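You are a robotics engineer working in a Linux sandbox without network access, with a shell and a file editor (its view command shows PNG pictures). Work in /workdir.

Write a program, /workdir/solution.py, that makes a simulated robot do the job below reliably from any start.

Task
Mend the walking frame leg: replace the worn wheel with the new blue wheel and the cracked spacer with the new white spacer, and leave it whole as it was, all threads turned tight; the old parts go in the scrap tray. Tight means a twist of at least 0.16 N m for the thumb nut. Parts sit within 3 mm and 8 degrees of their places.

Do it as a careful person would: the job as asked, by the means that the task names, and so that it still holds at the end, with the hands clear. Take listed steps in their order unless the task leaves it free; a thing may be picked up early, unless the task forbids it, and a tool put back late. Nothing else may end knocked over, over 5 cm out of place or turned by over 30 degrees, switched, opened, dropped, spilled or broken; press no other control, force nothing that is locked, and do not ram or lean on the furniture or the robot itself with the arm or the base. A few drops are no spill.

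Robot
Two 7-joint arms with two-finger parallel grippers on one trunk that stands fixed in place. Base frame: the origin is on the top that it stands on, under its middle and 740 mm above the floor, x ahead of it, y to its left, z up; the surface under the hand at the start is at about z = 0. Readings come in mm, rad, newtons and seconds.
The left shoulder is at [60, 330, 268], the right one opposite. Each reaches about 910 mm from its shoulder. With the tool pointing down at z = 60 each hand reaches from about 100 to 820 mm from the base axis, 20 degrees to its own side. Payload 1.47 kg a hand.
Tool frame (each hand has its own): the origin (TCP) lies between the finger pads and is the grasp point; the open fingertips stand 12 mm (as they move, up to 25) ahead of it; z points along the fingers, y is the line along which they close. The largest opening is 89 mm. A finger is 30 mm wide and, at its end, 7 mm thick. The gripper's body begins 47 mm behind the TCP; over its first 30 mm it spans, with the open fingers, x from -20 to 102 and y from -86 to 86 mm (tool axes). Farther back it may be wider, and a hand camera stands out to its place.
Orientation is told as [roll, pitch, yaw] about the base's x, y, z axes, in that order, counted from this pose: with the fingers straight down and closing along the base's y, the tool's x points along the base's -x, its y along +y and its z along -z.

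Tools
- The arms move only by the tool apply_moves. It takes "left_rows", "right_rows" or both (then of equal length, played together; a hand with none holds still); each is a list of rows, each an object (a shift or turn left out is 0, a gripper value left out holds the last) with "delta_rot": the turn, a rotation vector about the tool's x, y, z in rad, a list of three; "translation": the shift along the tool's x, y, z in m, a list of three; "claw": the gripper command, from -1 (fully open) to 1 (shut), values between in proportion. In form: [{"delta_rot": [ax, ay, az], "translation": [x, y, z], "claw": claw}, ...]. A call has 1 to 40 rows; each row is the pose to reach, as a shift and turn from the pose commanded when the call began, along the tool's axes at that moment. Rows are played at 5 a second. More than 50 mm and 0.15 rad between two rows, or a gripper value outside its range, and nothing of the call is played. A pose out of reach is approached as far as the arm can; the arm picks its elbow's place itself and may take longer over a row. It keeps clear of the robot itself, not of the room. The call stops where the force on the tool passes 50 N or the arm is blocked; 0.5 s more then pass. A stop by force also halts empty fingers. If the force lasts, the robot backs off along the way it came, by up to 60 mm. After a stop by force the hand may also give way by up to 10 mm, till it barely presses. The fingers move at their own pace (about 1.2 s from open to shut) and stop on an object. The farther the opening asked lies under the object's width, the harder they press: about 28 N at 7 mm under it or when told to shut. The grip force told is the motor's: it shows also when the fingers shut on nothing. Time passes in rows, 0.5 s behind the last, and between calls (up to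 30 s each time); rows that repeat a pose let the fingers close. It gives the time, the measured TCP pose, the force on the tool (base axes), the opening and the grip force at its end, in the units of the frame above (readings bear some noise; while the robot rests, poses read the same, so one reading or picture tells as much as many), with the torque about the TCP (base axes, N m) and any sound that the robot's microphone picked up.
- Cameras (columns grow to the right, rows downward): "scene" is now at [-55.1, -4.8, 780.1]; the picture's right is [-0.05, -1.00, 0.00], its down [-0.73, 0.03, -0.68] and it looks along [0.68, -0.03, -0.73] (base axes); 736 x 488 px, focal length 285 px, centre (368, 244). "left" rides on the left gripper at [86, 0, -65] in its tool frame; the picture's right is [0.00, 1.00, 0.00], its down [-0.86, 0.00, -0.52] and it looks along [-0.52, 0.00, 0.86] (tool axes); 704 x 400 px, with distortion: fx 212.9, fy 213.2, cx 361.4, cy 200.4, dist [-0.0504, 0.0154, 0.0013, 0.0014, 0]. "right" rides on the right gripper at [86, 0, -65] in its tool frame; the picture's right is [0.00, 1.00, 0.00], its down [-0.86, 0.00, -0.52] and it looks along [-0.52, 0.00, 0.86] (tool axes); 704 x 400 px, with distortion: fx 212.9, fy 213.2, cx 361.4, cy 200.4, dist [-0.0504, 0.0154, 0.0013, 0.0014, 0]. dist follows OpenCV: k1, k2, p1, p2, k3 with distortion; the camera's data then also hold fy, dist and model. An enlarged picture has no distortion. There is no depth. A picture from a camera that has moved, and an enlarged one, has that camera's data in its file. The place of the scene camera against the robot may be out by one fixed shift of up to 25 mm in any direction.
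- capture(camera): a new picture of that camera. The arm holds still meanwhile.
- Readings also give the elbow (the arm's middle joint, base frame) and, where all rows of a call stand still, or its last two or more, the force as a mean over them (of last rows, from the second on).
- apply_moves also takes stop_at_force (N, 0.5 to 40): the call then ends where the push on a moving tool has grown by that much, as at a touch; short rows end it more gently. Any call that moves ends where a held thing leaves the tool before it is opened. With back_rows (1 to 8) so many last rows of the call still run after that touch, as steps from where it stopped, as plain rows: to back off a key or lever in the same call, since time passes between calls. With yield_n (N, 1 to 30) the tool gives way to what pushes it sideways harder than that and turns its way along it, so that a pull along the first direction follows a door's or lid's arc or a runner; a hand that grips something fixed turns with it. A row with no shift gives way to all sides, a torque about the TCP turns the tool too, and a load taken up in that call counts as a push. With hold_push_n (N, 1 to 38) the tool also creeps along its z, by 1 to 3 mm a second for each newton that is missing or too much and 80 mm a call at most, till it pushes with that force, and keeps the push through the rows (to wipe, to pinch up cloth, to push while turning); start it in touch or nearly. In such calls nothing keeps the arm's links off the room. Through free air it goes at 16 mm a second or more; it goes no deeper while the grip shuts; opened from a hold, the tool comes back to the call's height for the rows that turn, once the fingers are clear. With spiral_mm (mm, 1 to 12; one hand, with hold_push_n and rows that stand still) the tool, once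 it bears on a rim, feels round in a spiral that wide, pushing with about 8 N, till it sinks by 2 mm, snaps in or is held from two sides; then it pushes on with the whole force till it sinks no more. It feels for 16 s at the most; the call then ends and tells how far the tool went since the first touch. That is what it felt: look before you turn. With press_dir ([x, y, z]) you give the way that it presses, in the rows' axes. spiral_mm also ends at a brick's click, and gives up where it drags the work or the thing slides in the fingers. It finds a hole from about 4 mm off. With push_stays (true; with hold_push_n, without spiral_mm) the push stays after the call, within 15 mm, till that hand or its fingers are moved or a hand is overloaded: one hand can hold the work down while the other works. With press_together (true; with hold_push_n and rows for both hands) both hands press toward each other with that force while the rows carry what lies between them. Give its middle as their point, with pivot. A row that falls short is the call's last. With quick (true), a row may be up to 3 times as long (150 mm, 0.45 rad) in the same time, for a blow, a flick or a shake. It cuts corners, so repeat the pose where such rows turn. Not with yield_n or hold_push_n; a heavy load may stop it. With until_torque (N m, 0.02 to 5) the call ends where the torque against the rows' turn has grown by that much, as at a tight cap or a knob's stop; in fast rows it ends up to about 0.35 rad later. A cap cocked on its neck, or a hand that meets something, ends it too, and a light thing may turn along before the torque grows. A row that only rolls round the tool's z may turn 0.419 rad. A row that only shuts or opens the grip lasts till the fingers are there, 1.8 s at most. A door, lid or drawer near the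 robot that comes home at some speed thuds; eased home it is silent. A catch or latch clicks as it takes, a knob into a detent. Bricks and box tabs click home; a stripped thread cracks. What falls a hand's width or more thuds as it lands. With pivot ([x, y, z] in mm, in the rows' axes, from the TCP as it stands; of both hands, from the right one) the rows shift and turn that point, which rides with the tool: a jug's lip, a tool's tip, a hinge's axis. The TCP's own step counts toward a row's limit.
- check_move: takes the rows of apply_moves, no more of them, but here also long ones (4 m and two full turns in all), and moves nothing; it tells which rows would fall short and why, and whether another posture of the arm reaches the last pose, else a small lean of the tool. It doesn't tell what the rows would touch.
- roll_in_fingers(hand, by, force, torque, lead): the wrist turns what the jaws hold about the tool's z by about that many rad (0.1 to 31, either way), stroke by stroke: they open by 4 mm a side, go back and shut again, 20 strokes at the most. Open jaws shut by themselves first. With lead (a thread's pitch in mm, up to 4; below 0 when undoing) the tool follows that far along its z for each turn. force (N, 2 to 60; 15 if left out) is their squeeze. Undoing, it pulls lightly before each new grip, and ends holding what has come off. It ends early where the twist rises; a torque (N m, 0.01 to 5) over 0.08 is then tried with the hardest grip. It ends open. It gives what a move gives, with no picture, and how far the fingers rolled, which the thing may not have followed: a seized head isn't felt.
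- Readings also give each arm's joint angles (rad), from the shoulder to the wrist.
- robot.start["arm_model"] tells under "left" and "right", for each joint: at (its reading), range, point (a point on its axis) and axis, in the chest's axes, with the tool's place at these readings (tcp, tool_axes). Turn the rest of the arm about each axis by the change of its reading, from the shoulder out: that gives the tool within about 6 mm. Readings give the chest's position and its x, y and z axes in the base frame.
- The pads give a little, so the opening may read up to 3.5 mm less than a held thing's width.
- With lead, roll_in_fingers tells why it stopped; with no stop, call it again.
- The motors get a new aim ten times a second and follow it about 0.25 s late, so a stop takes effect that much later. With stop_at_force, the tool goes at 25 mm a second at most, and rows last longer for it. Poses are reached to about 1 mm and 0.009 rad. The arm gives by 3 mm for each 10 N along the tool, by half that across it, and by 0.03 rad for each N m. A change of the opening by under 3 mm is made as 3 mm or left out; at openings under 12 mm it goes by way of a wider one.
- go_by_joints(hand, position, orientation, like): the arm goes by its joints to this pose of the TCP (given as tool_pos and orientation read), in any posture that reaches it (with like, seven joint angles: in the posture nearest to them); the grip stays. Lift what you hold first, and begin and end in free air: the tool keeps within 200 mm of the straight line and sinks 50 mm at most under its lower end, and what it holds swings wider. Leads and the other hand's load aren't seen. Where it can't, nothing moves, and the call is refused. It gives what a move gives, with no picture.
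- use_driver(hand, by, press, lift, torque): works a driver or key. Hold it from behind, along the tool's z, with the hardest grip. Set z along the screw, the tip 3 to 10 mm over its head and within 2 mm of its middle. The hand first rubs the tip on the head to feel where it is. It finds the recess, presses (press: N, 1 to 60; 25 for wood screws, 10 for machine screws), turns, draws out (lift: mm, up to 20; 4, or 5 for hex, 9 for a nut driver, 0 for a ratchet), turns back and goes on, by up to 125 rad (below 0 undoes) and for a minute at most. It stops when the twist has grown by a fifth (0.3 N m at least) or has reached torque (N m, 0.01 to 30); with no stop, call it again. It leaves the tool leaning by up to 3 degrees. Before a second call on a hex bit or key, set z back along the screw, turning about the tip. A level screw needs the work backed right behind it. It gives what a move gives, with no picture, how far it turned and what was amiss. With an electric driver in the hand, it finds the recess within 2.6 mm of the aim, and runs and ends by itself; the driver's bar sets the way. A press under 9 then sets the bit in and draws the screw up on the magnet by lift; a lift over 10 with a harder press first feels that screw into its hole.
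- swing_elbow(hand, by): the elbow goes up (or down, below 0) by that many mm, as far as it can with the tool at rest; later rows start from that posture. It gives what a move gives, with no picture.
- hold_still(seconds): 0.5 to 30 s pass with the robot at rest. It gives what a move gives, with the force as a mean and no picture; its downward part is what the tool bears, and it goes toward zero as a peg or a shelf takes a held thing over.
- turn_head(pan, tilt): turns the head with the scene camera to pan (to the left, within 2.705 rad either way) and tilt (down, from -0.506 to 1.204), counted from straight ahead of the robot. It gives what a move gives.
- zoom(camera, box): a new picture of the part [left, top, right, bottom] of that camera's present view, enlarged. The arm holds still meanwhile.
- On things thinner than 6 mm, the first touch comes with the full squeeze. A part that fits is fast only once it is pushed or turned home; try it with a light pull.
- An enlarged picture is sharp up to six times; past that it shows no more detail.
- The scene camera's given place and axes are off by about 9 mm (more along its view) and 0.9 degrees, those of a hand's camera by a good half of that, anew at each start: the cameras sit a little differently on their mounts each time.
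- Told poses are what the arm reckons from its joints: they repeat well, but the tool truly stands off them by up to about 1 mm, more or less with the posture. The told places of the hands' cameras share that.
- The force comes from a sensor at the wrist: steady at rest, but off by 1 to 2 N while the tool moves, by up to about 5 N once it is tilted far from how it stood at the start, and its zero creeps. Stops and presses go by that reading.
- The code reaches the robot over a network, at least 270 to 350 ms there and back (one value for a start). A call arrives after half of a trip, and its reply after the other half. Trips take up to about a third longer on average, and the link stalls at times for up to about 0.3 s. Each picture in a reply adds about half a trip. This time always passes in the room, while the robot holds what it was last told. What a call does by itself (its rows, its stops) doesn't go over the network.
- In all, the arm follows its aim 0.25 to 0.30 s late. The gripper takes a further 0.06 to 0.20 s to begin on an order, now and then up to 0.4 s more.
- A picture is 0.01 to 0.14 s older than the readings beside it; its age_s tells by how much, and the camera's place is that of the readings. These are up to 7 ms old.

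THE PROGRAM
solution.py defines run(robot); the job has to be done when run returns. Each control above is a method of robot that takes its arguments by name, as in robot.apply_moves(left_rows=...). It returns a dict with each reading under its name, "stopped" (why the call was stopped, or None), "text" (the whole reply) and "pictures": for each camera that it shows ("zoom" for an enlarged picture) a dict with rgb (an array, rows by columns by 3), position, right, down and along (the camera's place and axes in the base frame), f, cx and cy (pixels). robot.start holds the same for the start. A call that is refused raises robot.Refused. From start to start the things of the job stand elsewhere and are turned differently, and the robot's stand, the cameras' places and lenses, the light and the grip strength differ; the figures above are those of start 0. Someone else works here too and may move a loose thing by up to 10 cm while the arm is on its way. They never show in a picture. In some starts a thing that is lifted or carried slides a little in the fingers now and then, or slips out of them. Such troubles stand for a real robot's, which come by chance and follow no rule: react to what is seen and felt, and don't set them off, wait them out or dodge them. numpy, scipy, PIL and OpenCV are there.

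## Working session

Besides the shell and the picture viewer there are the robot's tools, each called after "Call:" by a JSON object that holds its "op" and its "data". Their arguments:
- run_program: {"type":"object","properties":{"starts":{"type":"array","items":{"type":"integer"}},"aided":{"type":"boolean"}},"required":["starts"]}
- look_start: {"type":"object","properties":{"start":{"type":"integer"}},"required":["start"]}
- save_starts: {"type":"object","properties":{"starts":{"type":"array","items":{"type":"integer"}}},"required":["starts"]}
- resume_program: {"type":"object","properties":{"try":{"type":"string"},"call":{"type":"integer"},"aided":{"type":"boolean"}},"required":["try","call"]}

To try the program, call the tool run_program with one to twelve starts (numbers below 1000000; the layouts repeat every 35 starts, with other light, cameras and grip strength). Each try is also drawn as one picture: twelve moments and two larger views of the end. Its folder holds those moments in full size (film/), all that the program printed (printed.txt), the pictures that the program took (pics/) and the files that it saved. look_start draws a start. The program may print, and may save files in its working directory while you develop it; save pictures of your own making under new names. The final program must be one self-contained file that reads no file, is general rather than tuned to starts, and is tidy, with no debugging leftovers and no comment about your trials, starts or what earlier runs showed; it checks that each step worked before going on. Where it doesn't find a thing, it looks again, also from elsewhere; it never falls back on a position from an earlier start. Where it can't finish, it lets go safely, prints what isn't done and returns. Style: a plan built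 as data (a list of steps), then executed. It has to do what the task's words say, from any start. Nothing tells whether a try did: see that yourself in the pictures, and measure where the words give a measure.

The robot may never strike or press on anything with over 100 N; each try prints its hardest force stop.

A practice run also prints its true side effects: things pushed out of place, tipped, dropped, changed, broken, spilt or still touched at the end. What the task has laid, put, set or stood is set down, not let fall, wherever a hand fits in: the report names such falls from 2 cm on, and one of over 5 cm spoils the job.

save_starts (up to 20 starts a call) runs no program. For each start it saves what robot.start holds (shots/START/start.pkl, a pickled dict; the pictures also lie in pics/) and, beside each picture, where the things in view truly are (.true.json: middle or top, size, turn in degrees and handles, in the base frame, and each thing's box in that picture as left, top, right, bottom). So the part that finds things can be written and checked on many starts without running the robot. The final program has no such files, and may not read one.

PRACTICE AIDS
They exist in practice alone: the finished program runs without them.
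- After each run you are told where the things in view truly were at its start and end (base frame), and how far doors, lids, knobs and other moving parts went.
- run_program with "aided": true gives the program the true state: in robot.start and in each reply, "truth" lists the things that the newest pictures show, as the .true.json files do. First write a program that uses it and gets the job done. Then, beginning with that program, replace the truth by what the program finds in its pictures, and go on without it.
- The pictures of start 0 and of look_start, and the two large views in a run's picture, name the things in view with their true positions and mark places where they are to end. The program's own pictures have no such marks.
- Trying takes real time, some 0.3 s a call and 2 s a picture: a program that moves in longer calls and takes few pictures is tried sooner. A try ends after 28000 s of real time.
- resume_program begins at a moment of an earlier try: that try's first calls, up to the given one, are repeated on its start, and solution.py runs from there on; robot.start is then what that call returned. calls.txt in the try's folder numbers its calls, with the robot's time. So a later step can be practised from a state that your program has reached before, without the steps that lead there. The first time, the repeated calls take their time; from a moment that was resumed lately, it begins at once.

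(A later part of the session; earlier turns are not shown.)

Call:
{"op": "run_program", "data": {"starts": [9,44,79,7,2,1,5,19,23,25,27,29], "aided": true}}

```text
start 9: the program ran to its end; ended at 5559 s after 2813 calls; force stops 0; side effects: none; picture: runs/036_start9/film.png
truly, at the start (base frame, mm): white spacer middle [801.0, 188.0, 8.0], turned -138.0 degrees; blue wheel middle [625.0, 322.0, 19.0], turned 22.0 degrees; steel collar middle [590.0, 90.0, 111.0], turned 90.0 degrees; thumb nut middle [590.0, 90.0, 124.0], turned 90.0 degrees; end cap middle [590.0, 90.0, 144.0], turned 90.0 degrees; worn wheel middle [590.0, 90.0, 87.0], turned 90.0 degrees; cracked spacer middle [590.0, 90.0, 60.0], turned 90.0 degrees; scrap tray top [759.0, -141.0, 4.0], turned 94.0 degrees
truly, at the end (base frame, mm): white spacer middle [590.0, 90.0, 60.0], turned -168.0 degrees; blue wheel middle [590.0, 90.0, 87.0], turned 27.0 degrees; steel collar middle [518.0, 109.0, 11.0], turned 104.0 degrees; thumb nut middle [517.0, 216.0, 8.0], turned -177.0 degrees; end cap middle [466.0, 15.0, 9.0], turned 20.0 degrees; worn wheel middle [746.0, 25.0, 23.0], turned 22.0 degrees; cracked spacer middle [730.0, -73.0, 12.0], turned 38.0 degrees; scrap tray top [753.0, -3.0, 4.0], turned 101.0 degrees
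  the steel collar slipped out of the fingers
  no hand can bring the steel collar to the axle
  the steel collar is not as it was
  the steel collar is not as it was
  the steel collar is not as it was
  the steel collar is not as it was
  the fingers met something over the steel collar
  the steel collar is not as it was
  the steel collar is not as it was
  the steel collar is not as it was
  the steel collar is not as it was
  the steel collar is not as it was
  the fingers met something over the steel collar
  the steel collar is not as it was
  the steel collar is not as it was
  the steel collar is not as it was
  the steel collar is nowhere to be seen
  the steel collar is not as it was
  the steel collar is not as it was
  the steel collar is not as it was
  the steel collar is not as it was
  the steel collar is not as it was
  the steel collar is not as it was
  the steel collar is not as it was
  no hand can bring the steel collar to the axle
  the steel collar is not as it was
  the steel collar is not as it was
  the steel collar is nowhere to be seen
  the steel collar is not as it was
  the steel collar is not as it was
  the steel collar is not as it was
  no hand can bring the steel collar to the axle
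not done: refit the steel collar; screw the thumb nut on tight; press the end cap on; leave the worn wheel in the scrap tray; leave the cracked spacer in the scrap tray; leave the scrap tray in its place; take the hands clear
real s 7864

start 44: the program ran to its end; ended at 917 s after 266 calls; force stops 0; side effects: none; picture: runs/036_start44/film.png
truly, at the start (base frame, mm): white spacer middle [801.0, 188.0, 8.0], turned -138.0 degrees; blue wheel middle [625.0, 322.0, 19.0], turned 22.0 degrees; steel collar middle [590.0, 90.0, 111.0], turned 90.0 degrees; thumb nut middle [590.0, 90.0, 124.0], turned 90.0 degrees; end cap middle [590.0, 90.0, 144.0], turned 90.0 degrees; worn wheel middle [590.0, 90.0, 87.0], turned 90.0 degrees; cracked spacer middle [590.0, 90.0, 60.0], turned 90.0 degrees; scrap tray top [759.0, -141.0, 4.0], turned 94.0 degrees
truly, at the end (base frame, mm): white spacer middle [590.0, 90.0, 60.0], turned 175.0 degrees; blue wheel middle [590.0, 90.0, 87.0], turned 22.0 degrees; steel collar middle [590.0, 90.0, 111.0], turned 54.0 degrees; thumb nut middle [590.0, 90.0, 124.0], turned -170.0 degrees; end cap middle [590.0, 90.0, 144.0], turned 21.0 degrees; worn wheel middle [746.0, 42.0, 23.0], turned 160.0 degrees; cracked spacer middle [729.0, -58.0, 12.0], turned 37.0 degrees; scrap tray top [752.0, 15.0, 4.0], turned 100.0 degrees
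  no hand can slide the scrap tray
  no hand can slide the scrap tray
  no hand can slide the scrap tray
  no hand can slide the scrap tray
  no hand can slide the scrap tray
  no hand can slide the scrap tray
  no hand can slide the scrap tray
  no hand can slide the scrap tray
not done: leave the scrap tray in its place; take the hands clear
real s 1136

start 79: the program ran to its end; ended at 976 s after 289 calls; force stops 0; side effects: none; picture: runs/036_start79/film.png
truly, at the start (base frame, mm): white spacer middle [801.0, 188.0, 8.0], turned -138.0 degrees; blue wheel middle [625.0, 322.0, 19.0], turned 22.0 degrees; thumb nut middle [590.0, 90.0, 124.0], turned 90.0 degrees; end cap middle [590.0, 90.0, 144.0], turned 90.0 degrees; worn wheel middle [590.0, 90.0, 87.0], turned 90.0 degrees; cracked spacer middle [590.0, 90.0, 60.0], turned 90.0 degrees; scrap tray top [759.0, -141.0, 4.0], turned 94.0 degrees
truly, at the end (base frame, mm): white spacer middle [590.0, 90.0, 60.0], turned 175.0 degrees; blue wheel middle [590.0, 90.0, 87.0], turned 21.0 degrees; steel collar middle [590.0, 90.0, 111.0], turned 53.0 degrees; thumb nut middle [590.0, 90.0, 124.0], turned -169.0 degrees; end cap middle [590.0, 90.0, 144.0], turned 17.0 degrees; worn wheel middle [748.0, 28.0, 23.0], turned 22.0 degrees; cracked spacer middle [733.0, -69.0, 12.0], turned -157.0 degrees; scrap tray top [754.0, -1.0, 4.0], turned 101.0 degrees
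  no hand can slide the scrap tray
  no hand can slide the scrap tray
  no hand can slide the scrap tray
  no hand can slide the scrap tray
  no hand can slide the scrap tray
  no hand can slide the scrap tray
  no hand can slide the scrap tray
  no hand can slide the scrap tray
not done: leave the scrap tray in its place; take the hands clear
real s 1186

start 7: the program ran to its end; ended at 936 s after 252 calls; force stops 0; side effects: none; picture: runs/036_start7/film.png
truly, at the start (base frame, mm): white spacer middle [829.0, 96.0, 8.0], turned 41.0 degrees; blue wheel middle [630.0, 179.0, 19.0], turned -111.0 degrees; thumb nut middle [590.0, -60.0, 124.0], turned 90.0 degrees; end cap middle [590.0, -60.0, 144.0], turned 90.0 degrees; worn wheel middle [590.0, -60.0, 87.0], turned 90.0 degrees; scrap tray top [723.0, -351.0, 4.0], turned 67.0 degrees; leaflet middle [384.0, -55.0, 133.0], turned 98.0 degrees
truly, at the end (base frame, mm): white spacer middle [590.0, -60.0, 60.0], turned -99.0 degrees; blue wheel middle [590.0, -60.0, 87.0], turned -110.0 degrees; steel collar middle [590.0, -60.0, 111.0], turned 117.0 degrees; thumb nut middle [590.0, -60.0, 124.0], turned 171.0 degrees; end cap middle [590.0, -60.0, 144.0], turned 139.0 degrees; worn wheel middle [712.0, -382.0, 23.0], turned 82.0 degrees; cracked spacer middle [716.0, -282.0, 12.0], turned 97.0 degrees; scrap tray top [723.0, -351.0, 4.0], turned 67.0 degrees
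  the thumb nut slipped out of the fingers
  the white spacer slipped out of the fingers
real s 1146

start 2: the program ran to its end; ended at 2179 s after 931 calls; force stops 0; side effects: none; picture: runs/036_start2/film.png
truly, at the start (base frame, mm): white spacer middle [457.0, -31.0, 8.0], turned 10.0 degrees; blue wheel middle [683.0, 122.0, 19.0], turned -55.0 degrees; thumb nut middle [540.0, -10.0, 124.0], turned 90.0 degrees; end cap middle [540.0, -10.0, 144.0], turned 90.0 degrees; worn wheel middle [540.0, -10.0, 87.0], turned 90.0 degrees; scrap tray top [632.0, -351.0, 4.0], turned 91.0 degrees; leaflet middle [323.0, 16.0, 133.0], turned 91.0 degrees
truly, at the end (base frame, mm): white spacer middle [540.0, -10.0, 60.0], turned -32.0 degrees; blue wheel middle [540.0, -11.0, 87.0], turned -61.0 degrees; steel collar middle [519.0, 55.0, 5.0], turned 85.0 degrees; thumb nut middle [512.0, 277.0, 8.0], turned 66.0 degrees; end cap middle [664.0, -111.0, 9.0], turned 105.0 degrees; worn wheel middle [635.0, -392.0, 23.0], turned 96.0 degrees; cracked spacer middle [632.0, -290.0, 12.0], turned 61.0 degrees; scrap tray top [632.0, -351.0, 4.0], turned 91.0 degrees
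  the end cap slipped out of the fingers
  the thumb nut slipped out of the fingers
  the steel collar is not as it was
  the fingers met something over the steel collar
  the fingers met something over the steel collar
  the fingers met something over the steel collar
  the fingers missed the steel collar
  the steel collar is not as it was
  the steel collar is not as it was
  no hand can bring the steel collar to the axle
  the steel collar is not as it was
  no hand can bring the steel collar to the axle
  the steel collar is not as it was
  the steel collar is not as it was
  the steel collar is not as it was
  the steel collar is not as it was
  the steel collar is not as it was
  the steel collar is not as it was
  the steel collar is not as it was
  the steel collar is not as it was
  the steel collar does not get to the axle
  the steel collar is not as it was
  the steel collar is not as it was
  the steel collar is not as it was
  the steel collar is not as it was
  the steel collar is not as it was
  the steel collar is not as it was
  the steel collar is not as it was
  the steel collar is not as it was
  the steel collar does not get to the axle
not done: refit the steel collar; screw the thumb nut on tight; press the end cap on; leave the worn wheel in the scrap tray; leave the cracked spacer in the scrap tray; leave the scrap tray in its place; take the hands clear
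real s 2926

start 1: the program ran to its end; ended at 1125 s after 326 calls; force stops 0; side effects: none; picture: runs/036_start1/film.png
truly, at the start (base frame, mm): white spacer middle [748.0, 102.0, 8.0], turned 166.0 degrees; blue wheel middle [640.0, 58.0, 19.0], turned -175.0 degrees; thumb nut middle [640.0, -110.0, 124.0], turned 90.0 degrees; end cap middle [640.0, -110.0, 144.0], turned 90.0 degrees; worn wheel middle [640.0, -110.0, 87.0], turned 90.0 degrees; cracked spacer middle [640.0, -110.0, 60.0], turned 90.0 degrees; scrap tray top [757.0, -442.0, 4.0], turned 94.0 degrees; leaflet middle [382.0, -53.0, 133.0], turned 91.0 degrees
truly, at the end (base frame, mm): white spacer middle [640.0, -110.0, 60.0], turned -158.0 degrees; blue wheel middle [640.0, -110.0, 87.0], turned 100.0 degrees; steel collar middle [640.0, -110.0, 111.0], turned 88.0 degrees; thumb nut middle [640.0, -110.0, 124.0], turned 124.0 degrees; end cap middle [640.0, -110.0, 144.0], turned 109.0 degrees; worn wheel middle [757.0, -410.0, 23.0], turned 78.0 degrees; cracked spacer middle [765.0, -522.0, 12.0], turned -35.0 degrees; scrap tray top [757.0, -442.0, 4.0], turned 94.0 degrees
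  the cracked spacer slipped out of the fingers
  the fingers met something over the cracked spacer
  the fingers missed the white spacer
  the white spacer is not as it was
  the thumb nut slipped out of the fingers
real s 1335

start 5: the program ran to its end; ended at 757 s after 360 calls; force stops 4, the hardest at 64 N; side effects: none; picture: runs/036_start5/film.png
truly, at the start (base frame, mm): white spacer middle [578.0, 56.0, 8.0], turned -39.0 degrees; blue wheel middle [793.0, -190.0, 19.0], turned -1.0 degrees; thumb nut middle [640.0, -110.0, 124.0], turned 90.0 degrees; end cap middle [640.0, -110.0, 144.0], turned 90.0 degrees; worn wheel middle [640.0, -110.0, 87.0], turned 90.0 degrees; cracked spacer middle [640.0, -110.0, 60.0], turned 90.0 degrees; scrap tray top [771.0, -432.0, 4.0], turned 60.0 degrees; leaflet middle [414.0, -114.0, 133.0], turned 93.0 degrees
truly, at the end (base frame, mm): white spacer middle [578.0, 56.0, 8.0], turned -39.0 degrees; blue wheel middle [793.0, -190.0, 19.0], turned -1.0 degrees; steel collar middle [540.0, -436.0, 5.0], turned 66.0 degrees; thumb nut middle [641.0, 14.0, 8.0], turned 174.0 degrees; end cap middle [705.0, -93.0, 10.0], turned -145.0 degrees; worn wheel middle [755.0, -460.0, 23.0], turned 67.0 degrees; cracked spacer middle [770.0, -361.0, 12.0], turned 88.0 degrees; scrap tray top [771.0, -432.0, 4.0], turned 60.0 degrees
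  the end cap slipped out of the fingers
  the end cap does not come free
  no hand can bring the end cap to the bench for now
  the arm did not get through
  the arm did not get through
  the arm did not get through
  the arm did not get through
  the arm did not get through
  the arm did not get through
  the arm did not get through
  the arm did not get through
not done: gather what has strayed; fit the white spacer; fit the blue wheel; refit the steel collar; screw the thumb nut on tight; press the end cap on; leave the worn wheel in the scrap tray; leave the cracked spacer in the scrap tray; leave the scrap tray in its place; take the hands clear
real s 974

start 19: the program ran to its end; ended at 982 s after 278 calls; force stops 0; side effects: none; picture: runs/036_start19/film.png
truly, at the start (base frame, mm): white spacer middle [497.0, -36.0, 8.0], turned -148.0 degrees; blue wheel middle [627.0, 142.0, 19.0], turned -90.0 degrees; steel collar middle [590.0, -10.0, 111.0], turned 90.0 degrees; thumb nut middle [590.0, -10.0, 124.0], turned 90.0 degrees; end cap middle [590.0, -10.0, 144.0], turned 90.0 degrees; worn wheel middle [590.0, -10.0, 87.0], turned 90.0 degrees; cracked spacer middle [590.0, -10.0, 60.0], turned 90.0 degrees; scrap tray top [693.0, -372.0, 4.0], turned 76.0 degrees; leaflet middle [326.0, 8.0, 133.0], turned 91.0 degrees
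truly, at the end (base frame, mm): white spacer middle [590.0, -10.0, 60.0], turned -127.0 degrees; blue wheel middle [590.0, -10.0, 87.0], turned -42.0 degrees; steel collar middle [590.0, -10.0, 111.0], turned 91.0 degrees; thumb nut middle [590.0, -10.0, 124.0], turned -86.0 degrees; end cap middle [590.0, -10.0, 144.0], turned -41.0 degrees; worn wheel middle [344.0, -270.0, 23.0], turned -20.0 degrees; cracked spacer middle [426.0, -310.0, 12.0], turned 172.0 degrees; scrap tray top [373.0, -278.0, 4.0], turned -30.0 degrees
  the end cap slipped out of the fingers
  the cracked spacer slipped out of the fingers
  the fingers missed the cracked spacer
  the cracked spacer found no footing
real s 1231

start 23: the program ran to its end; ended at 1121 s after 428 calls; force stops 0; side effects: walker wheel old was dropped, not set down; picture: runs/036_start23/film.png
truly, at the start (base frame, mm): white spacer middle [631.0, 425.0, 8.0], turned -55.0 degrees; blue wheel middle [493.0, 401.0, 19.0], turned 32.0 degrees; steel collar middle [540.0, 90.0, 111.0], turned 90.0 degrees; thumb nut middle [540.0, 90.0, 124.0], turned 90.0 degrees; end cap middle [540.0, 90.0, 144.0], turned 90.0 degrees; worn wheel middle [540.0, 90.0, 87.0], turned 90.0 degrees; scrap tray top [674.0, -257.0, 4.0], turned 112.0 degrees; leaflet middle [281.0, 0.0, 133.0], turned 91.0 degrees
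truly, at the end (base frame, mm): white spacer middle [513.0, 215.0, 8.0], turned 157.0 degrees; blue wheel middle [493.0, 401.0, 19.0], turned 32.0 degrees; steel collar middle [540.0, 90.0, 57.0], turned 70.0 degrees; thumb nut middle [714.0, 164.0, 8.0], turned 85.0 degrees; end cap middle [615.0, 214.0, 9.0], turned 115.0 degrees; worn wheel middle [654.0, -231.0, 23.0], turned 90.0 degrees; cracked spacer middle [699.0, -313.0, 12.0], turned 62.0 degrees; scrap tray top [674.0, -257.0, 4.0], turned 112.0 degrees; yarn peg middle [510.0, -660.0, 69.0], turned 90.0 degrees
  the worn wheel slipped out of the fingers
  the white spacer slipped out of the fingers
  the white spacer is not on the axle
  the white spacer does not go down the axle
  the white spacer does not go down the axle
  the white spacer does not go down the axle
  the white spacer does not go down the axle
  the white spacer does not go down the axle
  the white spacer does not go down the axle
not done: fit the white spacer; fit the blue wheel; refit the steel collar; screw the thumb nut on tight; press the end cap on; leave the worn wheel in the scrap tray; leave the cracked spacer in the scrap tray; leave the scrap tray in its place; take the hands clear
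real s 1391

start 25: the program ran to its end; ended at 1038 s after 325 calls; force stops 0; side effects: none; picture: runs/036_start25/film.png
truly, at the start (base frame, mm): white spacer middle [513.0, 360.0, 8.0], turned 121.0 degrees; blue wheel middle [570.0, 232.0, 19.0], turned 43.0 degrees; steel collar middle [590.0, 40.0, 111.0], turned 90.0 degrees; thumb nut middle [590.0, 40.0, 124.0], turned 90.0 degrees; end cap middle [590.0, 40.0, 144.0], turned 90.0 degrees; worn wheel middle [590.0, 40.0, 87.0], turned 90.0 degrees; scrap tray top [754.0, -285.0, 4.0], turned 92.0 degrees; leaflet middle [321.0, 40.0, 133.0], turned 90.0 degrees
truly, at the end (base frame, mm): white spacer middle [590.0, 40.0, 60.0], turned -172.0 degrees; blue wheel middle [590.0, 40.0, 87.0], turned 31.0 degrees; steel collar middle [590.0, 40.0, 111.0], turned 88.0 degrees; thumb nut middle [590.0, 40.0, 124.0], turned -86.0 degrees; end cap middle [590.0, 40.0, 144.0], turned 109.0 degrees; worn wheel middle [755.0, -253.0, 23.0], turned 50.0 degrees; cracked spacer middle [723.0, -347.0, 15.0], turned 123.0 degrees; scrap tray top [754.0, -285.0, 4.0], turned 92.0 degrees
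  the cracked spacer slipped out of the fingers
  the blue wheel slipped out of the fingers
real s 1215

start 27: the program ran to its end; ended at 940 s after 280 calls; force stops 0; side effects: none; picture: runs/036_start27/film.png
truly, at the start (base frame, mm): white spacer middle [722.0, 67.0, 8.0], turned -17.0 degrees; blue wheel middle [420.0, 364.0, 19.0], turned 20.0 degrees; steel collar middle [590.0, 140.0, 111.0], turned 90.0 degrees; thumb nut middle [590.0, 140.0, 124.0], turned 90.0 degrees; end cap middle [590.0, 140.0, 144.0], turned 90.0 degrees; worn wheel middle [590.0, 140.0, 87.0], turned 90.0 degrees; cracked spacer middle [590.0, 140.0, 60.0], turned 90.0 degrees; scrap tray top [705.0, -219.0, 4.0], turned 121.0 degrees; leaflet middle [387.0, 32.0, 133.0], turned 86.0 degrees
truly, at the end (base frame, mm): white spacer middle [590.0, 140.0, 60.0], turned -27.0 degrees; blue wheel middle [590.0, 140.0, 87.0], turned 6.0 degrees; steel collar middle [590.0, 140.0, 111.0], turned 81.0 degrees; thumb nut middle [590.0, 140.0, 124.0], turned -95.0 degrees; end cap middle [590.0, 140.0, 144.0], turned 122.0 degrees; worn wheel middle [723.0, -252.0, 23.0], turned 112.0 degrees; cracked spacer middle [675.0, -164.0, 15.0], turned 36.0 degrees; scrap tray top [705.0, -219.0, 4.0], turned 121.0 degrees
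  the cracked spacer slipped out of the fingers
  the blue wheel slipped out of the fingers
  the end cap is not as it was
real s 1138

start 29: the program ran to its end; ended at 1235 s after 488 calls; force stops 0; side effects: walker spacer old was dropped, not set down; picture: runs/036_start29/film.png
truly, at the start (base frame, mm): white spacer middle [676.0, 129.0, 8.0], turned -158.0 degrees; blue wheel middle [673.0, 272.0, 19.0], turned 135.0 degrees; thumb nut middle [540.0, 90.0, 124.0], turned 90.0 degrees; end cap middle [540.0, 90.0, 144.0], turned 90.0 degrees; worn wheel middle [540.0, 90.0, 87.0], turned 90.0 degrees; scrap tray top [695.0, -179.0, 4.0], turned 85.0 degrees; leaflet middle [358.0, 20.0, 133.0], turned 76.0 degrees
truly, at the end (base frame, mm): white spacer middle [540.0, 90.0, 60.0], turned -157.0 degrees; blue wheel middle [540.0, 90.0, 87.0], turned 109.0 degrees; steel collar middle [540.0, 90.0, 111.0], turned 57.0 degrees; thumb nut middle [540.0, 90.0, 124.0], turned 98.0 degrees; end cap middle [540.0, 90.0, 144.0], turned 72.0 degrees; worn wheel middle [694.0, -208.0, 23.0], turned 95.0 degrees; cracked spacer middle [479.0, 26.0, 11.0], turned 27.0 degrees; scrap tray top [695.0, -179.0, 4.0], turned 85.0 degrees; yarn peg middle [510.0, -660.0, 69.0], turned 90.0 degrees
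  the worn wheel slipped out of the fingers
  the cracked spacer slipped out of the fingers
  no hand can bring the cracked spacer to the tray for now
  the end cap is not as it was
  no hand can bring the cracked spacer to the tray
  the fingers met something over the cracked spacer
  the fingers met something over the cracked spacer
  the fingers met something over the cracked spacer
  the fingers met something over the cracked spacer
  the fingers met something over the cracked spacer
  the fingers met something over the cracked spacer
  the arm did not get through
not done: leave the cracked spacer in the scrap tray; leave the scrap tray in its place; take the hands clear
real s 1495
```

```bash
cd /workdir && cp -r src src_v36; grep -n ">>\|choose_\|DROPP" runs/036_start5/log.txt | cut -c1-200 | head -30; awk 'NR>=40 && NR<=100' runs/036_start5/log.txt | grep "^    #" | cut -c1-200 | head -24
```

```text
15:    >> done: look over the bench
24:    >> done: find the blue wheel
31:    >> done: find the white spacer
32:    >> done: see that the scrap tray is free
33:        choose_transfer end cap right [ 639.69 -110.72  161.8     0.36    0.  ] -> [639.69  14.28  26.8    1.14   0.  ] bench cost 35
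47:    DROPPING end cap [641.35 -52.3  184.95   0.72   0.  ]
52:    >>   the end cap slipped out of the fingers
109:        choose_rescue end cap [708.58 -87.43   9.  ] [-0.99 -0.15  0.  ] right [717.48 -86.08  27.     0.15   0.  ] -> [ 518.19 -427.43   27.      1.17    0.  ] bench cost 428
118:    >>   the end cap does not come free
184:        choose_rescue end cap [703.87 -93.3    9.8 ] [-0.49  0.52 -0.7 ] None
185:    >>   no hand can bring the end cap to the bench for now
186:    >> done: pull off the end cap
187:        choose_transfer thumb nut right [ 639.69 -110.72  142.3     0.36    0.  ] -> [639.69  14.28  26.8    1.74   0.  ] bench cost 42
203:    >> done: unscrew the thumb nut
204:        choose_transfer steel collar right [ 639.69 -110.72  132.8     0.36    0.  ] -> [ 539.69 -435.72   26.8    -0.02    0.  ] bench cost 64
216:    >> done: lift off the steel collar
219:        choose_transfer worn wheel right [ 639.18 -110.34  117.31   -0.64   -0.26] -> [ 753.55 -459.95   53.31   -0.99   -0.26] tray cost 39
231:    >> done: lift off the worn wheel
235:        choose_transfer cracked spacer right [ 637.22 -104.72   82.91    1.96    0.52] -> [ 767.5  -355.21   34.91    1.96    0.52] tray cost 63
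247:    >> done: lift off the cracked spacer
248:        choose_rescue end cap [703.87 -93.3    9.8 ] [-0.49  0.52 -0.7 ] right [701.41 -90.65  34.23   2.32   0.52] -> [721.69  -3.93  26.53  -0.36  -0.52] bench cost 439
250:    >>   the arm did not get through
254:    >>   the arm did not get through
257:    >>   the arm did not get through
359:        choose_rescue end cap [704.97 -93.79   9.8 ] [-0.47  0.54 -0.7 ] left [702.57 -91.08  34.23  -0.85  -0.52] -> [556.26 154.51  26.53  -0.53   0.52] bench cost 442
361:    >>   the arm did not get through
364:        choose_rescue end cap [704.97 -93.79   9.8 ] [-0.47  0.54 -0.7 ] left [702.57 -91.08  34.23  -0.85  -0.52] -> [556.26 154.51  26.53  -0.53   0.52] bench cost 442
366:    >>   the arm did not get through
369:        choose_rescue end cap [704.97 -93.79   9.8 ] [-0.47  0.54 -0.7 ] left [702.57 -91.08  34.23  -0.85  -0.52] -> [556.26 154.51  26.53  -0.53   0.52] bench cost 442
371:    >>   the arm did not get through
    #41 t70 r strain<pull_off [ 639.3  -110.    162.2     0.36    0.01] F [ 3.5  3.4 -9.4] Mz 0.02 gap 17.7 q237 [0.57 0.06 0.02] el 6
    #42 t71 r strain<pull_off [ 639.4  -110.    162.3     0.36    0.01] F [  3.6   4.1 -12.8] Mz 0.02 gap 17.7 q237 [0.58 0.06 0.02] el 5
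    #43 t72 r strain<pull_off [ 642.7  -109.6   174.3     0.36   -0.  ] F [-0.2  0.8  0.3] Mz -0.01 gap 17.7 q237 [0.57 0.06 0.02] el 5 heard: pop
    #44 t73 r strain<pull_off [ 642.4  -109.3   174.6     0.36    0.  ] F [0.  0.2 0.2] Mz 0.0 gap 17.7 q237 [0.57 0.06 0.02] el 5
    #45 t76 r rise<take [ 642.8  -109.3   193.3     0.36    0.  ] F [0.  0.1 0. ] Mz 0.0 gap 17.7 q237 [0.56 0.06 0.02] el 5
    #46 t78 r go<_dropping_go [641.9  -51.9  184.5    0.72   0.01] F [ 0.4 -0.3  0. ] Mz -0.01 gap 17.7 q237 [ 0.66  0.13 -0.23] el 12
    #47 t79 r open_to<_dropping_go [641.3  -51.5  185.1    0.72   0.01] F [0.  0.3 0.1] Mz 0.0 gap 31.6 q237 [ 0.66  0.14 -0.23] el 12 heard: thud
    #48 t80 r _dropping_go<travel [641.3  -51.5  185.1    0.72   0.01] F [0.  0.3 0.2] Mz 0.0 gap 31.6 q237 [ 0.66  0.14 -0.23] el 12
    #49 t82 r open_to<_dropping_go [641.3  -51.5  185.     0.72   0.01] F [0.  0.4 0.2] Mz 0.0 gap 0.0 q237 [ 0.66  0.14 -0.23] el 12
    #50 t85 r go<_dropping_go [640.2   14.4   75.5    1.14  -0.  ] F [0.1 0.3 0.4] Mz 0.0 gap 0.0 q237 [ 0.89  0.2  -0.52] el 21
    #51 t87 r open_to<recover [639.8   14.3   75.     1.14  -0.  ] F [-0.1  0.3  0.2] Mz 0.01 gap 40.0 q237 [ 0.89  0.2  -0.52] el 21
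    #52 t89 r rise<rise_clear [639.5   13.8  105.1    1.14  -0.  ] F [0.  0.4 0.2] Mz -0.01 gap 40.0 q237 [ 0.85  0.21 -0.52] el 20
    #53 t93 r go<_dropping_go [481.1  -80.1  339.7    2.64  -0.  ] F [0.  0.5 0.1] Mz 0.0 gap 88.7 q237 [ 0.04  0.47 -2.09] el 4
    #73 t109 r go<_dropping_go [481.8  -80.1  339.4    0.01  -0.  ] F [0.  0.4 0. ] Mz 0.0 gap 88.7 q237 [0.04 0.41 0.55] el 4
    #74 t112 r go<_dropping_go [481.   -79.9  340.2   -1.57   0.  ] F [-0.2  0.5  0.1] Mz 0.0 gap 88.7 q237 [0.04 0.37 2.11] el 4
    #89 t125 r go<_dropping_go [585.1  -36.3  284.     0.95   0.  ] F [-0.5  0.5 -0.2] Mz -0.01 gap 88.7 q237 [ 0.52  0.61 -0.28] el 47
    #90 t128 r go<_dropping_go [628.2  -20.   259.6    1.99   0.  ] F [0.2 0.6 0.1] Mz -0.01 gap 88.7 q237 [ 0.76  0.71 -1.29] el 53
```

```bash
cd /workdir && grep -n ">>\|choose_\|DROPP" runs/036_start19/log.txt | cut -c1-200 | sed -n 12,32p; echo; grep -n ">>\|choose_\|DROPP" runs/036_start23/log.txt | cut -c1-200 | sed -n 14,34p
```

```text
83:    >> done: lift off the steel collar
86:        choose_transfer worn wheel right [588.78  -9.85 114.3    0.54   0.  ] -> [ 686.03 -402.48   50.3     0.48    0.  ] tray cost 22
98:    >> done: lift off the worn wheel
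101:        choose_transfer cracked spacer right [585.25  -4.39  82.91   2.14   0.52] -> [ 709.98 -305.77   34.91    1.63    0.52] tray cost 57
108:    DROPPING cracked spacer [ 675.72 -223.15  187.73    1.77    0.52]
113:    >>   the cracked spacer slipped out of the fingers
122:        choose_transfer cracked spacer None
123:        choose_rescue cracked spacer [ 663.23 -230.45    8.  ] [0. 0. 1.] right [ 671.98 -232.56   27.     -0.24    0.  ] -> [ 711.57 -302.67   31.      1.23    0.  ] tray cost 198
131:    >>   the fingers missed the cracked spacer
136:        choose_transfer cracked spacer None
137:        choose_rescue cracked spacer [ 662.64 -230.67    8.  ] [0. 0. 1.] right [ 662.64 -230.67   27.     -0.04    0.  ] -> [ 710.27 -308.62   31.     -1.77    0.  ] tray cost 177
148:    >>   the cracked spacer found no footing
161:        choose_transfer cracked spacer None
162:        choose_rescue cracked spacer [ 513.45 -287.86    8.  ] [0. 0. 1.] right [ 526.22 -294.96   27.91   -0.51    0.26] -> [ 438.04 -316.07   31.91   -0.54    0.26] tray cost 172
175:    >> done: lift off the cracked spacer
176:    >> done: gather what has strayed
177:        choose_transfer white spacer right [494.28 -29.18  30.91   1.79   0.52] -> [585.25  -4.39  82.91   2.14   0.52] axle cost 48
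194:    >> done: fit the white spacer
195:        choose_transfer blue wheel right [625.06 142.79  49.31   0.7   -0.26] -> [588.76 -10.49 117.31   1.54  -0.26] axle cost 21
214:    >> done: fit the blue wheel
215:        choose_transfer steel collar right [489.82 115.94  26.8    0.8    0.  ] -> [588.78  -9.85 132.8    0.74   0.  ] axle cost 23

142:    >> done: lift off the worn wheel
145:        choose_transfer cracked spacer right [544.66  84.42  82.91  -0.88   0.52] -> [ 699.72 -320.57   34.91   -1.38    0.52] tray cost 68
158:    >> done: lift off the cracked spacer
159:    >> done: gather what has strayed
160:        choose_transfer white spacer left [633.57 423.26  30.91  -0.83   0.52] -> [542.5   83.24  82.91  -1.26   0.52] axle cost 68
172:    DROPPING white spacer [631.5  399.75 180.73  -0.86   0.52]
177:    >>   the white spacer slipped out of the fingers
205:        choose_transfer white spacer left [667.94  24.37  30.91   1.53   0.52] -> [542.05  95.75  82.91   1.34   0.52] axle cost 59
235:    >>   the white spacer is not on the axle
265:        choose_rescue white spacer [591.23 322.42  12.  ] [0.84 0.54 0.  ] left [599.27 327.61  30.72   0.57   0.52] -> [508.98 205.23  30.7    0.95  -0.52] bench cost 186
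278:        choose_transfer white spacer left [520.06 216.73  30.91   0.75   0.52] -> [545.35  93.8   82.91   0.74   0.52] axle cost 26
296:    >>   the white spacer does not go down the axle
307:        choose_transfer white spacer left [522.61 220.47  30.91   0.56   0.52] -> [546.12  92.75  82.91   0.54   0.52] axle cost 26
326:    >>   the white spacer does not go down the axle
336:        choose_transfer white spacer left [520.75 217.99  30.91   0.75   0.52] -> [545.35  93.8   82.91   0.74   0.52] axle cost 26
355:    >>   the white spacer does not go down the axle
365:        choose_transfer white spacer left [522.64 218.2   30.91   0.55   0.52] -> [546.12  92.75  82.91   0.54   0.52] axle cost 26
384:    >>   the white spacer does not go down the axle
394:        choose_transfer white spacer left [523.43 219.85  30.91   0.56   0.52] -> [546.12  92.75  82.91   0.54   0.52] axle cost 26
412:    >>   the white spacer does not go down the axle
422:        choose_transfer white spacer left [522.51 220.04  30.91   0.56   0.52] -> [546.12  92.75  82.91   0.54   0.52] axle cost 26
```

```bash
cd /workdir && sed -n '105,119p;249,262p' runs/036_start5/log.txt | cut -c1-250; sed -n '360,366p' runs/036_start5/log.txt | cut -c1-250; echo; sed -n '124,150p' runs/036_start19/log.txt | cut -c1-230
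```

```text
        find_part #103 end cap [ 400. -351.    0.] 135 [] ('true', [709.0, -87.0, 9.0], 'tilt', 88)
    #104 t142 r go<_dropping_go [704.9  -81.1   98.     0.36   0.01] F [0.  0.7 0.6] Mz 0.0 gap 88.7 q237 [0.98 0.35 0.13] el 30
        find_part #105 end cap [705. -82.  13.] 20 [(0.38, [715.8, -84.2, 22.0], 0), (0.32, [720.7, -84.4, 22.0], 0)] ('true', [709.0, -87.0, 9.0], 'tilt', 88)
        find_part #106 end cap [709. -87.   0.] 20 [(0.52, [708.6, -87.4, 9.0], 0), (0.37, [712.1, -87.1, 9.0], 0)] ('true', [709.0, -87.0, 9.0], 'tilt', 88)
        choose_rescue end cap [708.58 -87.43   9.  ] [-0.99 -0.15  0.  ] right [717.48 -86.08  27.     0.15   0.  ] -> [ 518.19 -427.43   27.      1.17    0.  ] bench cost 428
    #107 t146 r go<_dropping_go [717.6  -86.6   74.     0.16  -0.  ] F [0.1 0.6 0. ] Mz 0.0 gap 30.7 q237 [1.04 0.3  0.31] el 25
        find_part #108 end cap [709. -87.   0.] 20 [(0.58, [708.3, -87.5, 9.0], 0), (0.39, [712.9, -87.5, 9.0], 0)] ('true', [709.0, -87.0, 9.0], 'tilt', 88)
    #109 t150 r grip<take [716.5  -86.    48.6    0.15  -0.  ] F [0.1 0.5 0.1] Mz -0.01 gap 30.7 q237 [1.08 0.35 0.34] el 31
    #110 t152 r grip<take [718.6  -86.8   28.8    0.15   0.  ] F [2.7 0.3 2.3] Mz 0.07 gap 30.7 q237 [1.12 0.34 0.34] el 29
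    #111 t154 r settle<grip [718.4  -86.7   28.5    0.15   0.01] F [6.  0.4 2.9] Mz 0.14 gap 30.7 q237 [1.13 0.34 0.33] el 29
    #112 t155 r settle<grip [718.5  -86.3   28.4    0.15  -0.  ] F [9.2 0.5 4.2] Mz 0.22 gap 30.7 q237 [1.12 0.34 0.33] el 30
    #113 t157 r open_to<grip [718.6  -86.6   28.4    0.15   0.  ] F [9.5 0.4 4.1] Mz 0.24 gap 18.0 q237 [1.12 0.34 0.34] el 29
    #114 t160 r rise<take [714.3  -89.7   41.4    0.15   0.05] F [ 0.6 -0.5  0.7] Mz -0.01 gap 18.0 q237 [1.14 0.34 0.31] el 26 the right forearm leant on something, up to 19 N stops so far: 1, the hardest at 64 N stopped in row 10 (right hand): the 
    >>   the end cap does not come free
    #115 t161 r open_to<recover [713.8  -89.9   39.3    0.15   0.05] F [ 0.2  0.6 -0.1] Mz -0.02 gap 39.7 q237 [1.14 0.34 0.31] el 25 stops so far: 1, the hardest at 64 N
    #233 t591 r go<_dropping_go [708.6  -94.9   95.7    2.33   0.51] F [ 9.4 -6.3 16.1] Mz 0.55 gap 30.7 q237 [ 0.88  0.47 -1.37] el 52 stops so far: 1, the hardest at 64 N
    >>   the arm did not get through
    #234 t593 r open_to<recover [708.3  -94.8   95.2    2.33   0.5 ] F [ 0.4 -1.2 -0.2] Mz 0.07 gap 39.7 q237 [ 0.88  0.47 -1.38] el 52 stops so far: 1, the hardest at 64 N
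    #235 t594 r rise<rise_clear [706.6  -96.6   98.1    2.33   0.51] F [ 8.5 -5.9  1.4] Mz 0.49 gap 38.9 q237 [ 0.85  0.47 -1.34] el 53 stops so far: 1, the hardest at 64 N
    #236 t596 r go<_dropping_go [ 689.6  -101.3   114.6     2.35    0.48] F [ 1.3 -0.6  0. ] Mz 0.06 gap 49.3 q237 [ 0.77  0.5  -1.39] el 57 stops so far: 2, the hardest at 64 N stopped in row 3 (right hand): the force on the tool passed its limit at
    >>   the arm did not get through
    #237 t597 r open_to<recover [ 689.4  -101.    113.7     2.35    0.47] F [ 5.6  1.  -0.6] Mz -0.01 gap 48.7 q237 [ 0.78  0.5  -1.39] el 57 stops so far: 2, the hardest at 64 N
    #238 t599 r go<_dropping_go [ 693.2  -104.8   113.8     2.34    0.46] F [ 1.4 -4.6  0.2] Mz 0.23 gap 77.1 q237 [ 0.78  0.5  -1.41] el 57 stops so far: 3, the hardest at 64 N stopped in row 3 (right hand): the force on the tool passed its limit at
    >>   the arm did not get through
    #239 t601 r open_to<recover [ 691.4  -103.7   116.4     2.35    0.46] F [ 4.1 -3.9  0.8] Mz 0.26 gap 76.8 q237 [ 0.77  0.5  -1.41] el 58 stops so far: 3, the hardest at 64 N
    #240 t604 r go<_dropping_go [478.8  -77.   338.9    2.63   0.  ] F [0.3 0.8 0. ] Mz 0.0 gap 88.7 q237 [ 0.04  0.86 -2.06] el 9 stops so far: 3, the hardest at 64 N
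        find_on_axle #241 end cap 0.0 [ 640.12 -109.44  147.06] ('true', [705.0, -93.0, 10.0], 'tilt', 135)
        find_part #242 end cap [640.  14.   0.] 135 [(0.44, [704.6, -94.4, 9.8], -1), (0.44, [704.3, -94.5, 9.8], -1)] ('true', [705.0, -93.0, 10.0], 'tilt', 135)
        find_part #243 end cap [ 754. -460.   23.] 62.5 [] ('true', [705.0, -93.0, 10.0], 'tilt', 135)
    #345 t726 l go<_dropping_go [ 705.9  -101.1    93.3    -0.81   -0.51] F [ 16.7 -19.3   4.9] Mz 1.49 gap 29.6 q237 [ 0.95  0.31 -0.18] el 40 stops so far: 3, the hardest at 64 N
    >>   the arm did not get through
    #346 t728 l open_to<recover [ 705.7  -101.3    93.2    -0.81   -0.51] F [-0.2 -0.4  1.4] Mz 0.06 gap 39.7 q237 [ 0.95  0.31 -0.18] el 40 stops so far: 3, the hardest at 64 N
    #347 t730 l rise<rise_clear [703.   -96.9  104.7   -0.83  -0.52] F [  7.9 -12.3   3. ] Mz 0.93 gap 39.1 q237 [ 0.92  0.33 -0.21] el 43 stops so far: 3, the hardest at 64 N
        choose_rescue end cap [704.97 -93.79   9.8 ] [-0.47  0.54 -0.7 ] left [702.57 -91.08  34.23  -0.85  -0.52] -> [556.26 154.51  26.53  -0.53   0.52] bench cost 442
    #348 t732 l go<_dropping_go [706.8  -94.9  104.3   -0.85  -0.53] F [  7.8 -11.8  23.9] Mz 1.0 gap 32.8 q237 [ 0.94  0.38 -0.26] el 51 stops so far: 3, the hardest at 64 N
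    >>   the arm did not get through

    #110 t434 r go<_dropping_go [ 672.4  -233.1    74.3    -0.24    0.01] F [0.4 0.1 0.3] Mz 0.0 gap 37.1 q237 [0.68 0.1  0.45] el 12
        find_part #111 cracked spacer [ 663. -230.    0.] 20 [(0.63, [662.6, -230.7, 8.0], 1), (0.29, [653.2, -229.4, 12.0], 0)] ('true', [663.0, -231.0, 8.0], 'tilt', 0)
    #112 t438 r grip<take [ 670.5  -232.     46.1    -0.24   -0.01] F [ 0.  -0.2  0.3] Mz 0.0 gap 37.1 q237 [0.71 0.13 0.47] el 17
    #113 t440 r grip<take [ 673.   -232.6    29.4    -0.23   -0.  ] F [-1.3  0.7  3.1] Mz -0.02 gap 37.1 q237 [0.75 0.13 0.46] el 17
    #114 t441 r settle<grip [ 672.8  -233.3    29.     -0.23   -0.  ] F [-0.1 -0.2  5.5] Mz 0.01 gap 37.6 q237 [0.75 0.13 0.46] el 17
    #115 t442 r settle<grip [ 672.4  -233.8    28.9    -0.24   -0.  ] F [ 1.5 -1.   7.1] Mz 0.05 gap 37.6 q237 [0.75 0.13 0.46] el 17
    #116 t448 r open_to<grip [ 672.3  -233.6    29.9    -0.25   -0.  ] F [-0.8 -1.6  9.3] Mz -0.17 gap 26.9 q237 [0.75 0.12 0.47] el 17
    >>   the fingers missed the cracked spacer
    #117 t450 r open_to<recover [ 672.2  -233.6    29.7    -0.25   -0.  ] F [-0.2 -0.1  0. ] Mz -0.01 gap 40.0 q237 [0.75 0.12 0.48] el 17
    #118 t452 r rise<rise_clear [ 669.3  -232.9    52.5    -0.24    0.01] F [ 0.1 -0.4 -0.1] Mz 0.0 gap 40.0 q237 [0.7  0.13 0.46] el 17
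    #119 t456 r go<_dropping_go [ 548.8  -361.4   340.8     2.04    0.01] F [ 0.  -0.1 -0.2] Mz 0.0 gap 88.8 q237 [ 0.04  0.36 -2.09] el 4
        find_tray (array([ 695.18, -368.75,    0.  ]), np.float64(75.9169078548341)) {'name': 'scrap tray', 'centre': [695.0, -369.0, 13.0], 'size': [230.0, 160.0, 26.0], 'yaw': 76.0, 'tilt': 0, 'foot_top_z': [0.0, 26.0]}
        choose_transfer cracked spacer None
        choose_rescue cracked spacer [ 662.64 -230.67    8.  ] [0. 0. 1.] right [ 662.64 -230.67   27.     -0.04    0.  ] -> [ 710.27 -308.62   31.     -1.77    0.  ] tray cost 177
    #121 t463 r go<_dropping_go [ 663.2  -230.6    76.2    -0.04    0.  ] F [-0.1  0.   0.3] Mz -0.01 gap 36.5 q237 [0.65 0.19 0.28] el 23
        find_part #122 cracked spacer [ 663. -231.    0.] 20 [(0.61, [662.8, -229.9, 8.0], 1), (0.29, [665.7, -230.7, 12.0], 0)] ('true', [663.0, -230.0, 8.0], 'tilt', 0)
    #123 t466 r grip<take [ 662.4  -230.     45.7    -0.03    0.  ] F [-0.1 -0.1  0.4] Mz 0.0 gap 36.5 q237 [0.7  0.17 0.29] el 22
    #124 t468 r grip<take [ 663.4  -229.7    29.1    -0.04    0.  ] F [-1.4 -0.4  3.4] Mz 0.0 gap 36.8 q237 [0.73 0.16 0.3 ] el 22
    #125 t469 r settle<grip [ 663.3  -229.7    29.2    -0.04   -0.  ] F [-1.7 -0.1  5.4] Mz -0.04 gap 36.8 q237 [0.73 0.17 0.29] el 23
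    #126 t470 r settle<grip [ 663.6  -229.8    29.     -0.04   -0.  ] F [-3.4 -0.6  9.4] Mz -0.08 gap 37.1 q237 [0.73 0.17 0.29] el 23
    #127 t476 r open_to<grip [ 664.8  -229.8    30.3    -0.03   -0.01] F [-0.7  0.2  9. ] Mz 0.07 gap 25.3 q237 [0.72 0.17 0.29] el 23
    #128 t479 r rise<take [ 662.5  -230.4    66.8    -0.03    0.01] F [-0.3  0.2 -3.3] Mz -0.02 gap 25.3 q237 [0.66 0.18 0.27] el 24
    #129 t482 r go<_dropping_go [ 710.   -308.6    84.4    -1.77   -0.01] F [-0.7  1.1 -2.9] Mz -0.02 gap 25.3 q237 [ 0.76 -0.19  1.74] el 22
    #130 t484 r feel_down<set_down [ 710.   -310.2    78.5    -1.77   -0.01] F [ 0.1 -0.4  0. ] Mz 0.04 gap 25.3 q237 [ 0.79 -0.18  1.72] el 21 stopped in row 4 (right hand): the force on the tool changed by as much as was asked; 
    >>   the cracked spacer found no footing
    #131 t486 r rise<rise_clear [ 709.6  -310.1   108.     -1.77   -0.01] F [-0.4 -0.1 -2.9] Mz -0.02 gap 25.3 q237 [ 0.74 -0.19  1.73] el 21
    #132 t490 r go<_dropping_go [ 512.4  -287.1    80.6    -2.1    -0.01] F [ 0.2 -0.5 -2.1] Mz 0.02 gap 25.3 q237 [ 0.19 -0.27  2.15] el 14
```

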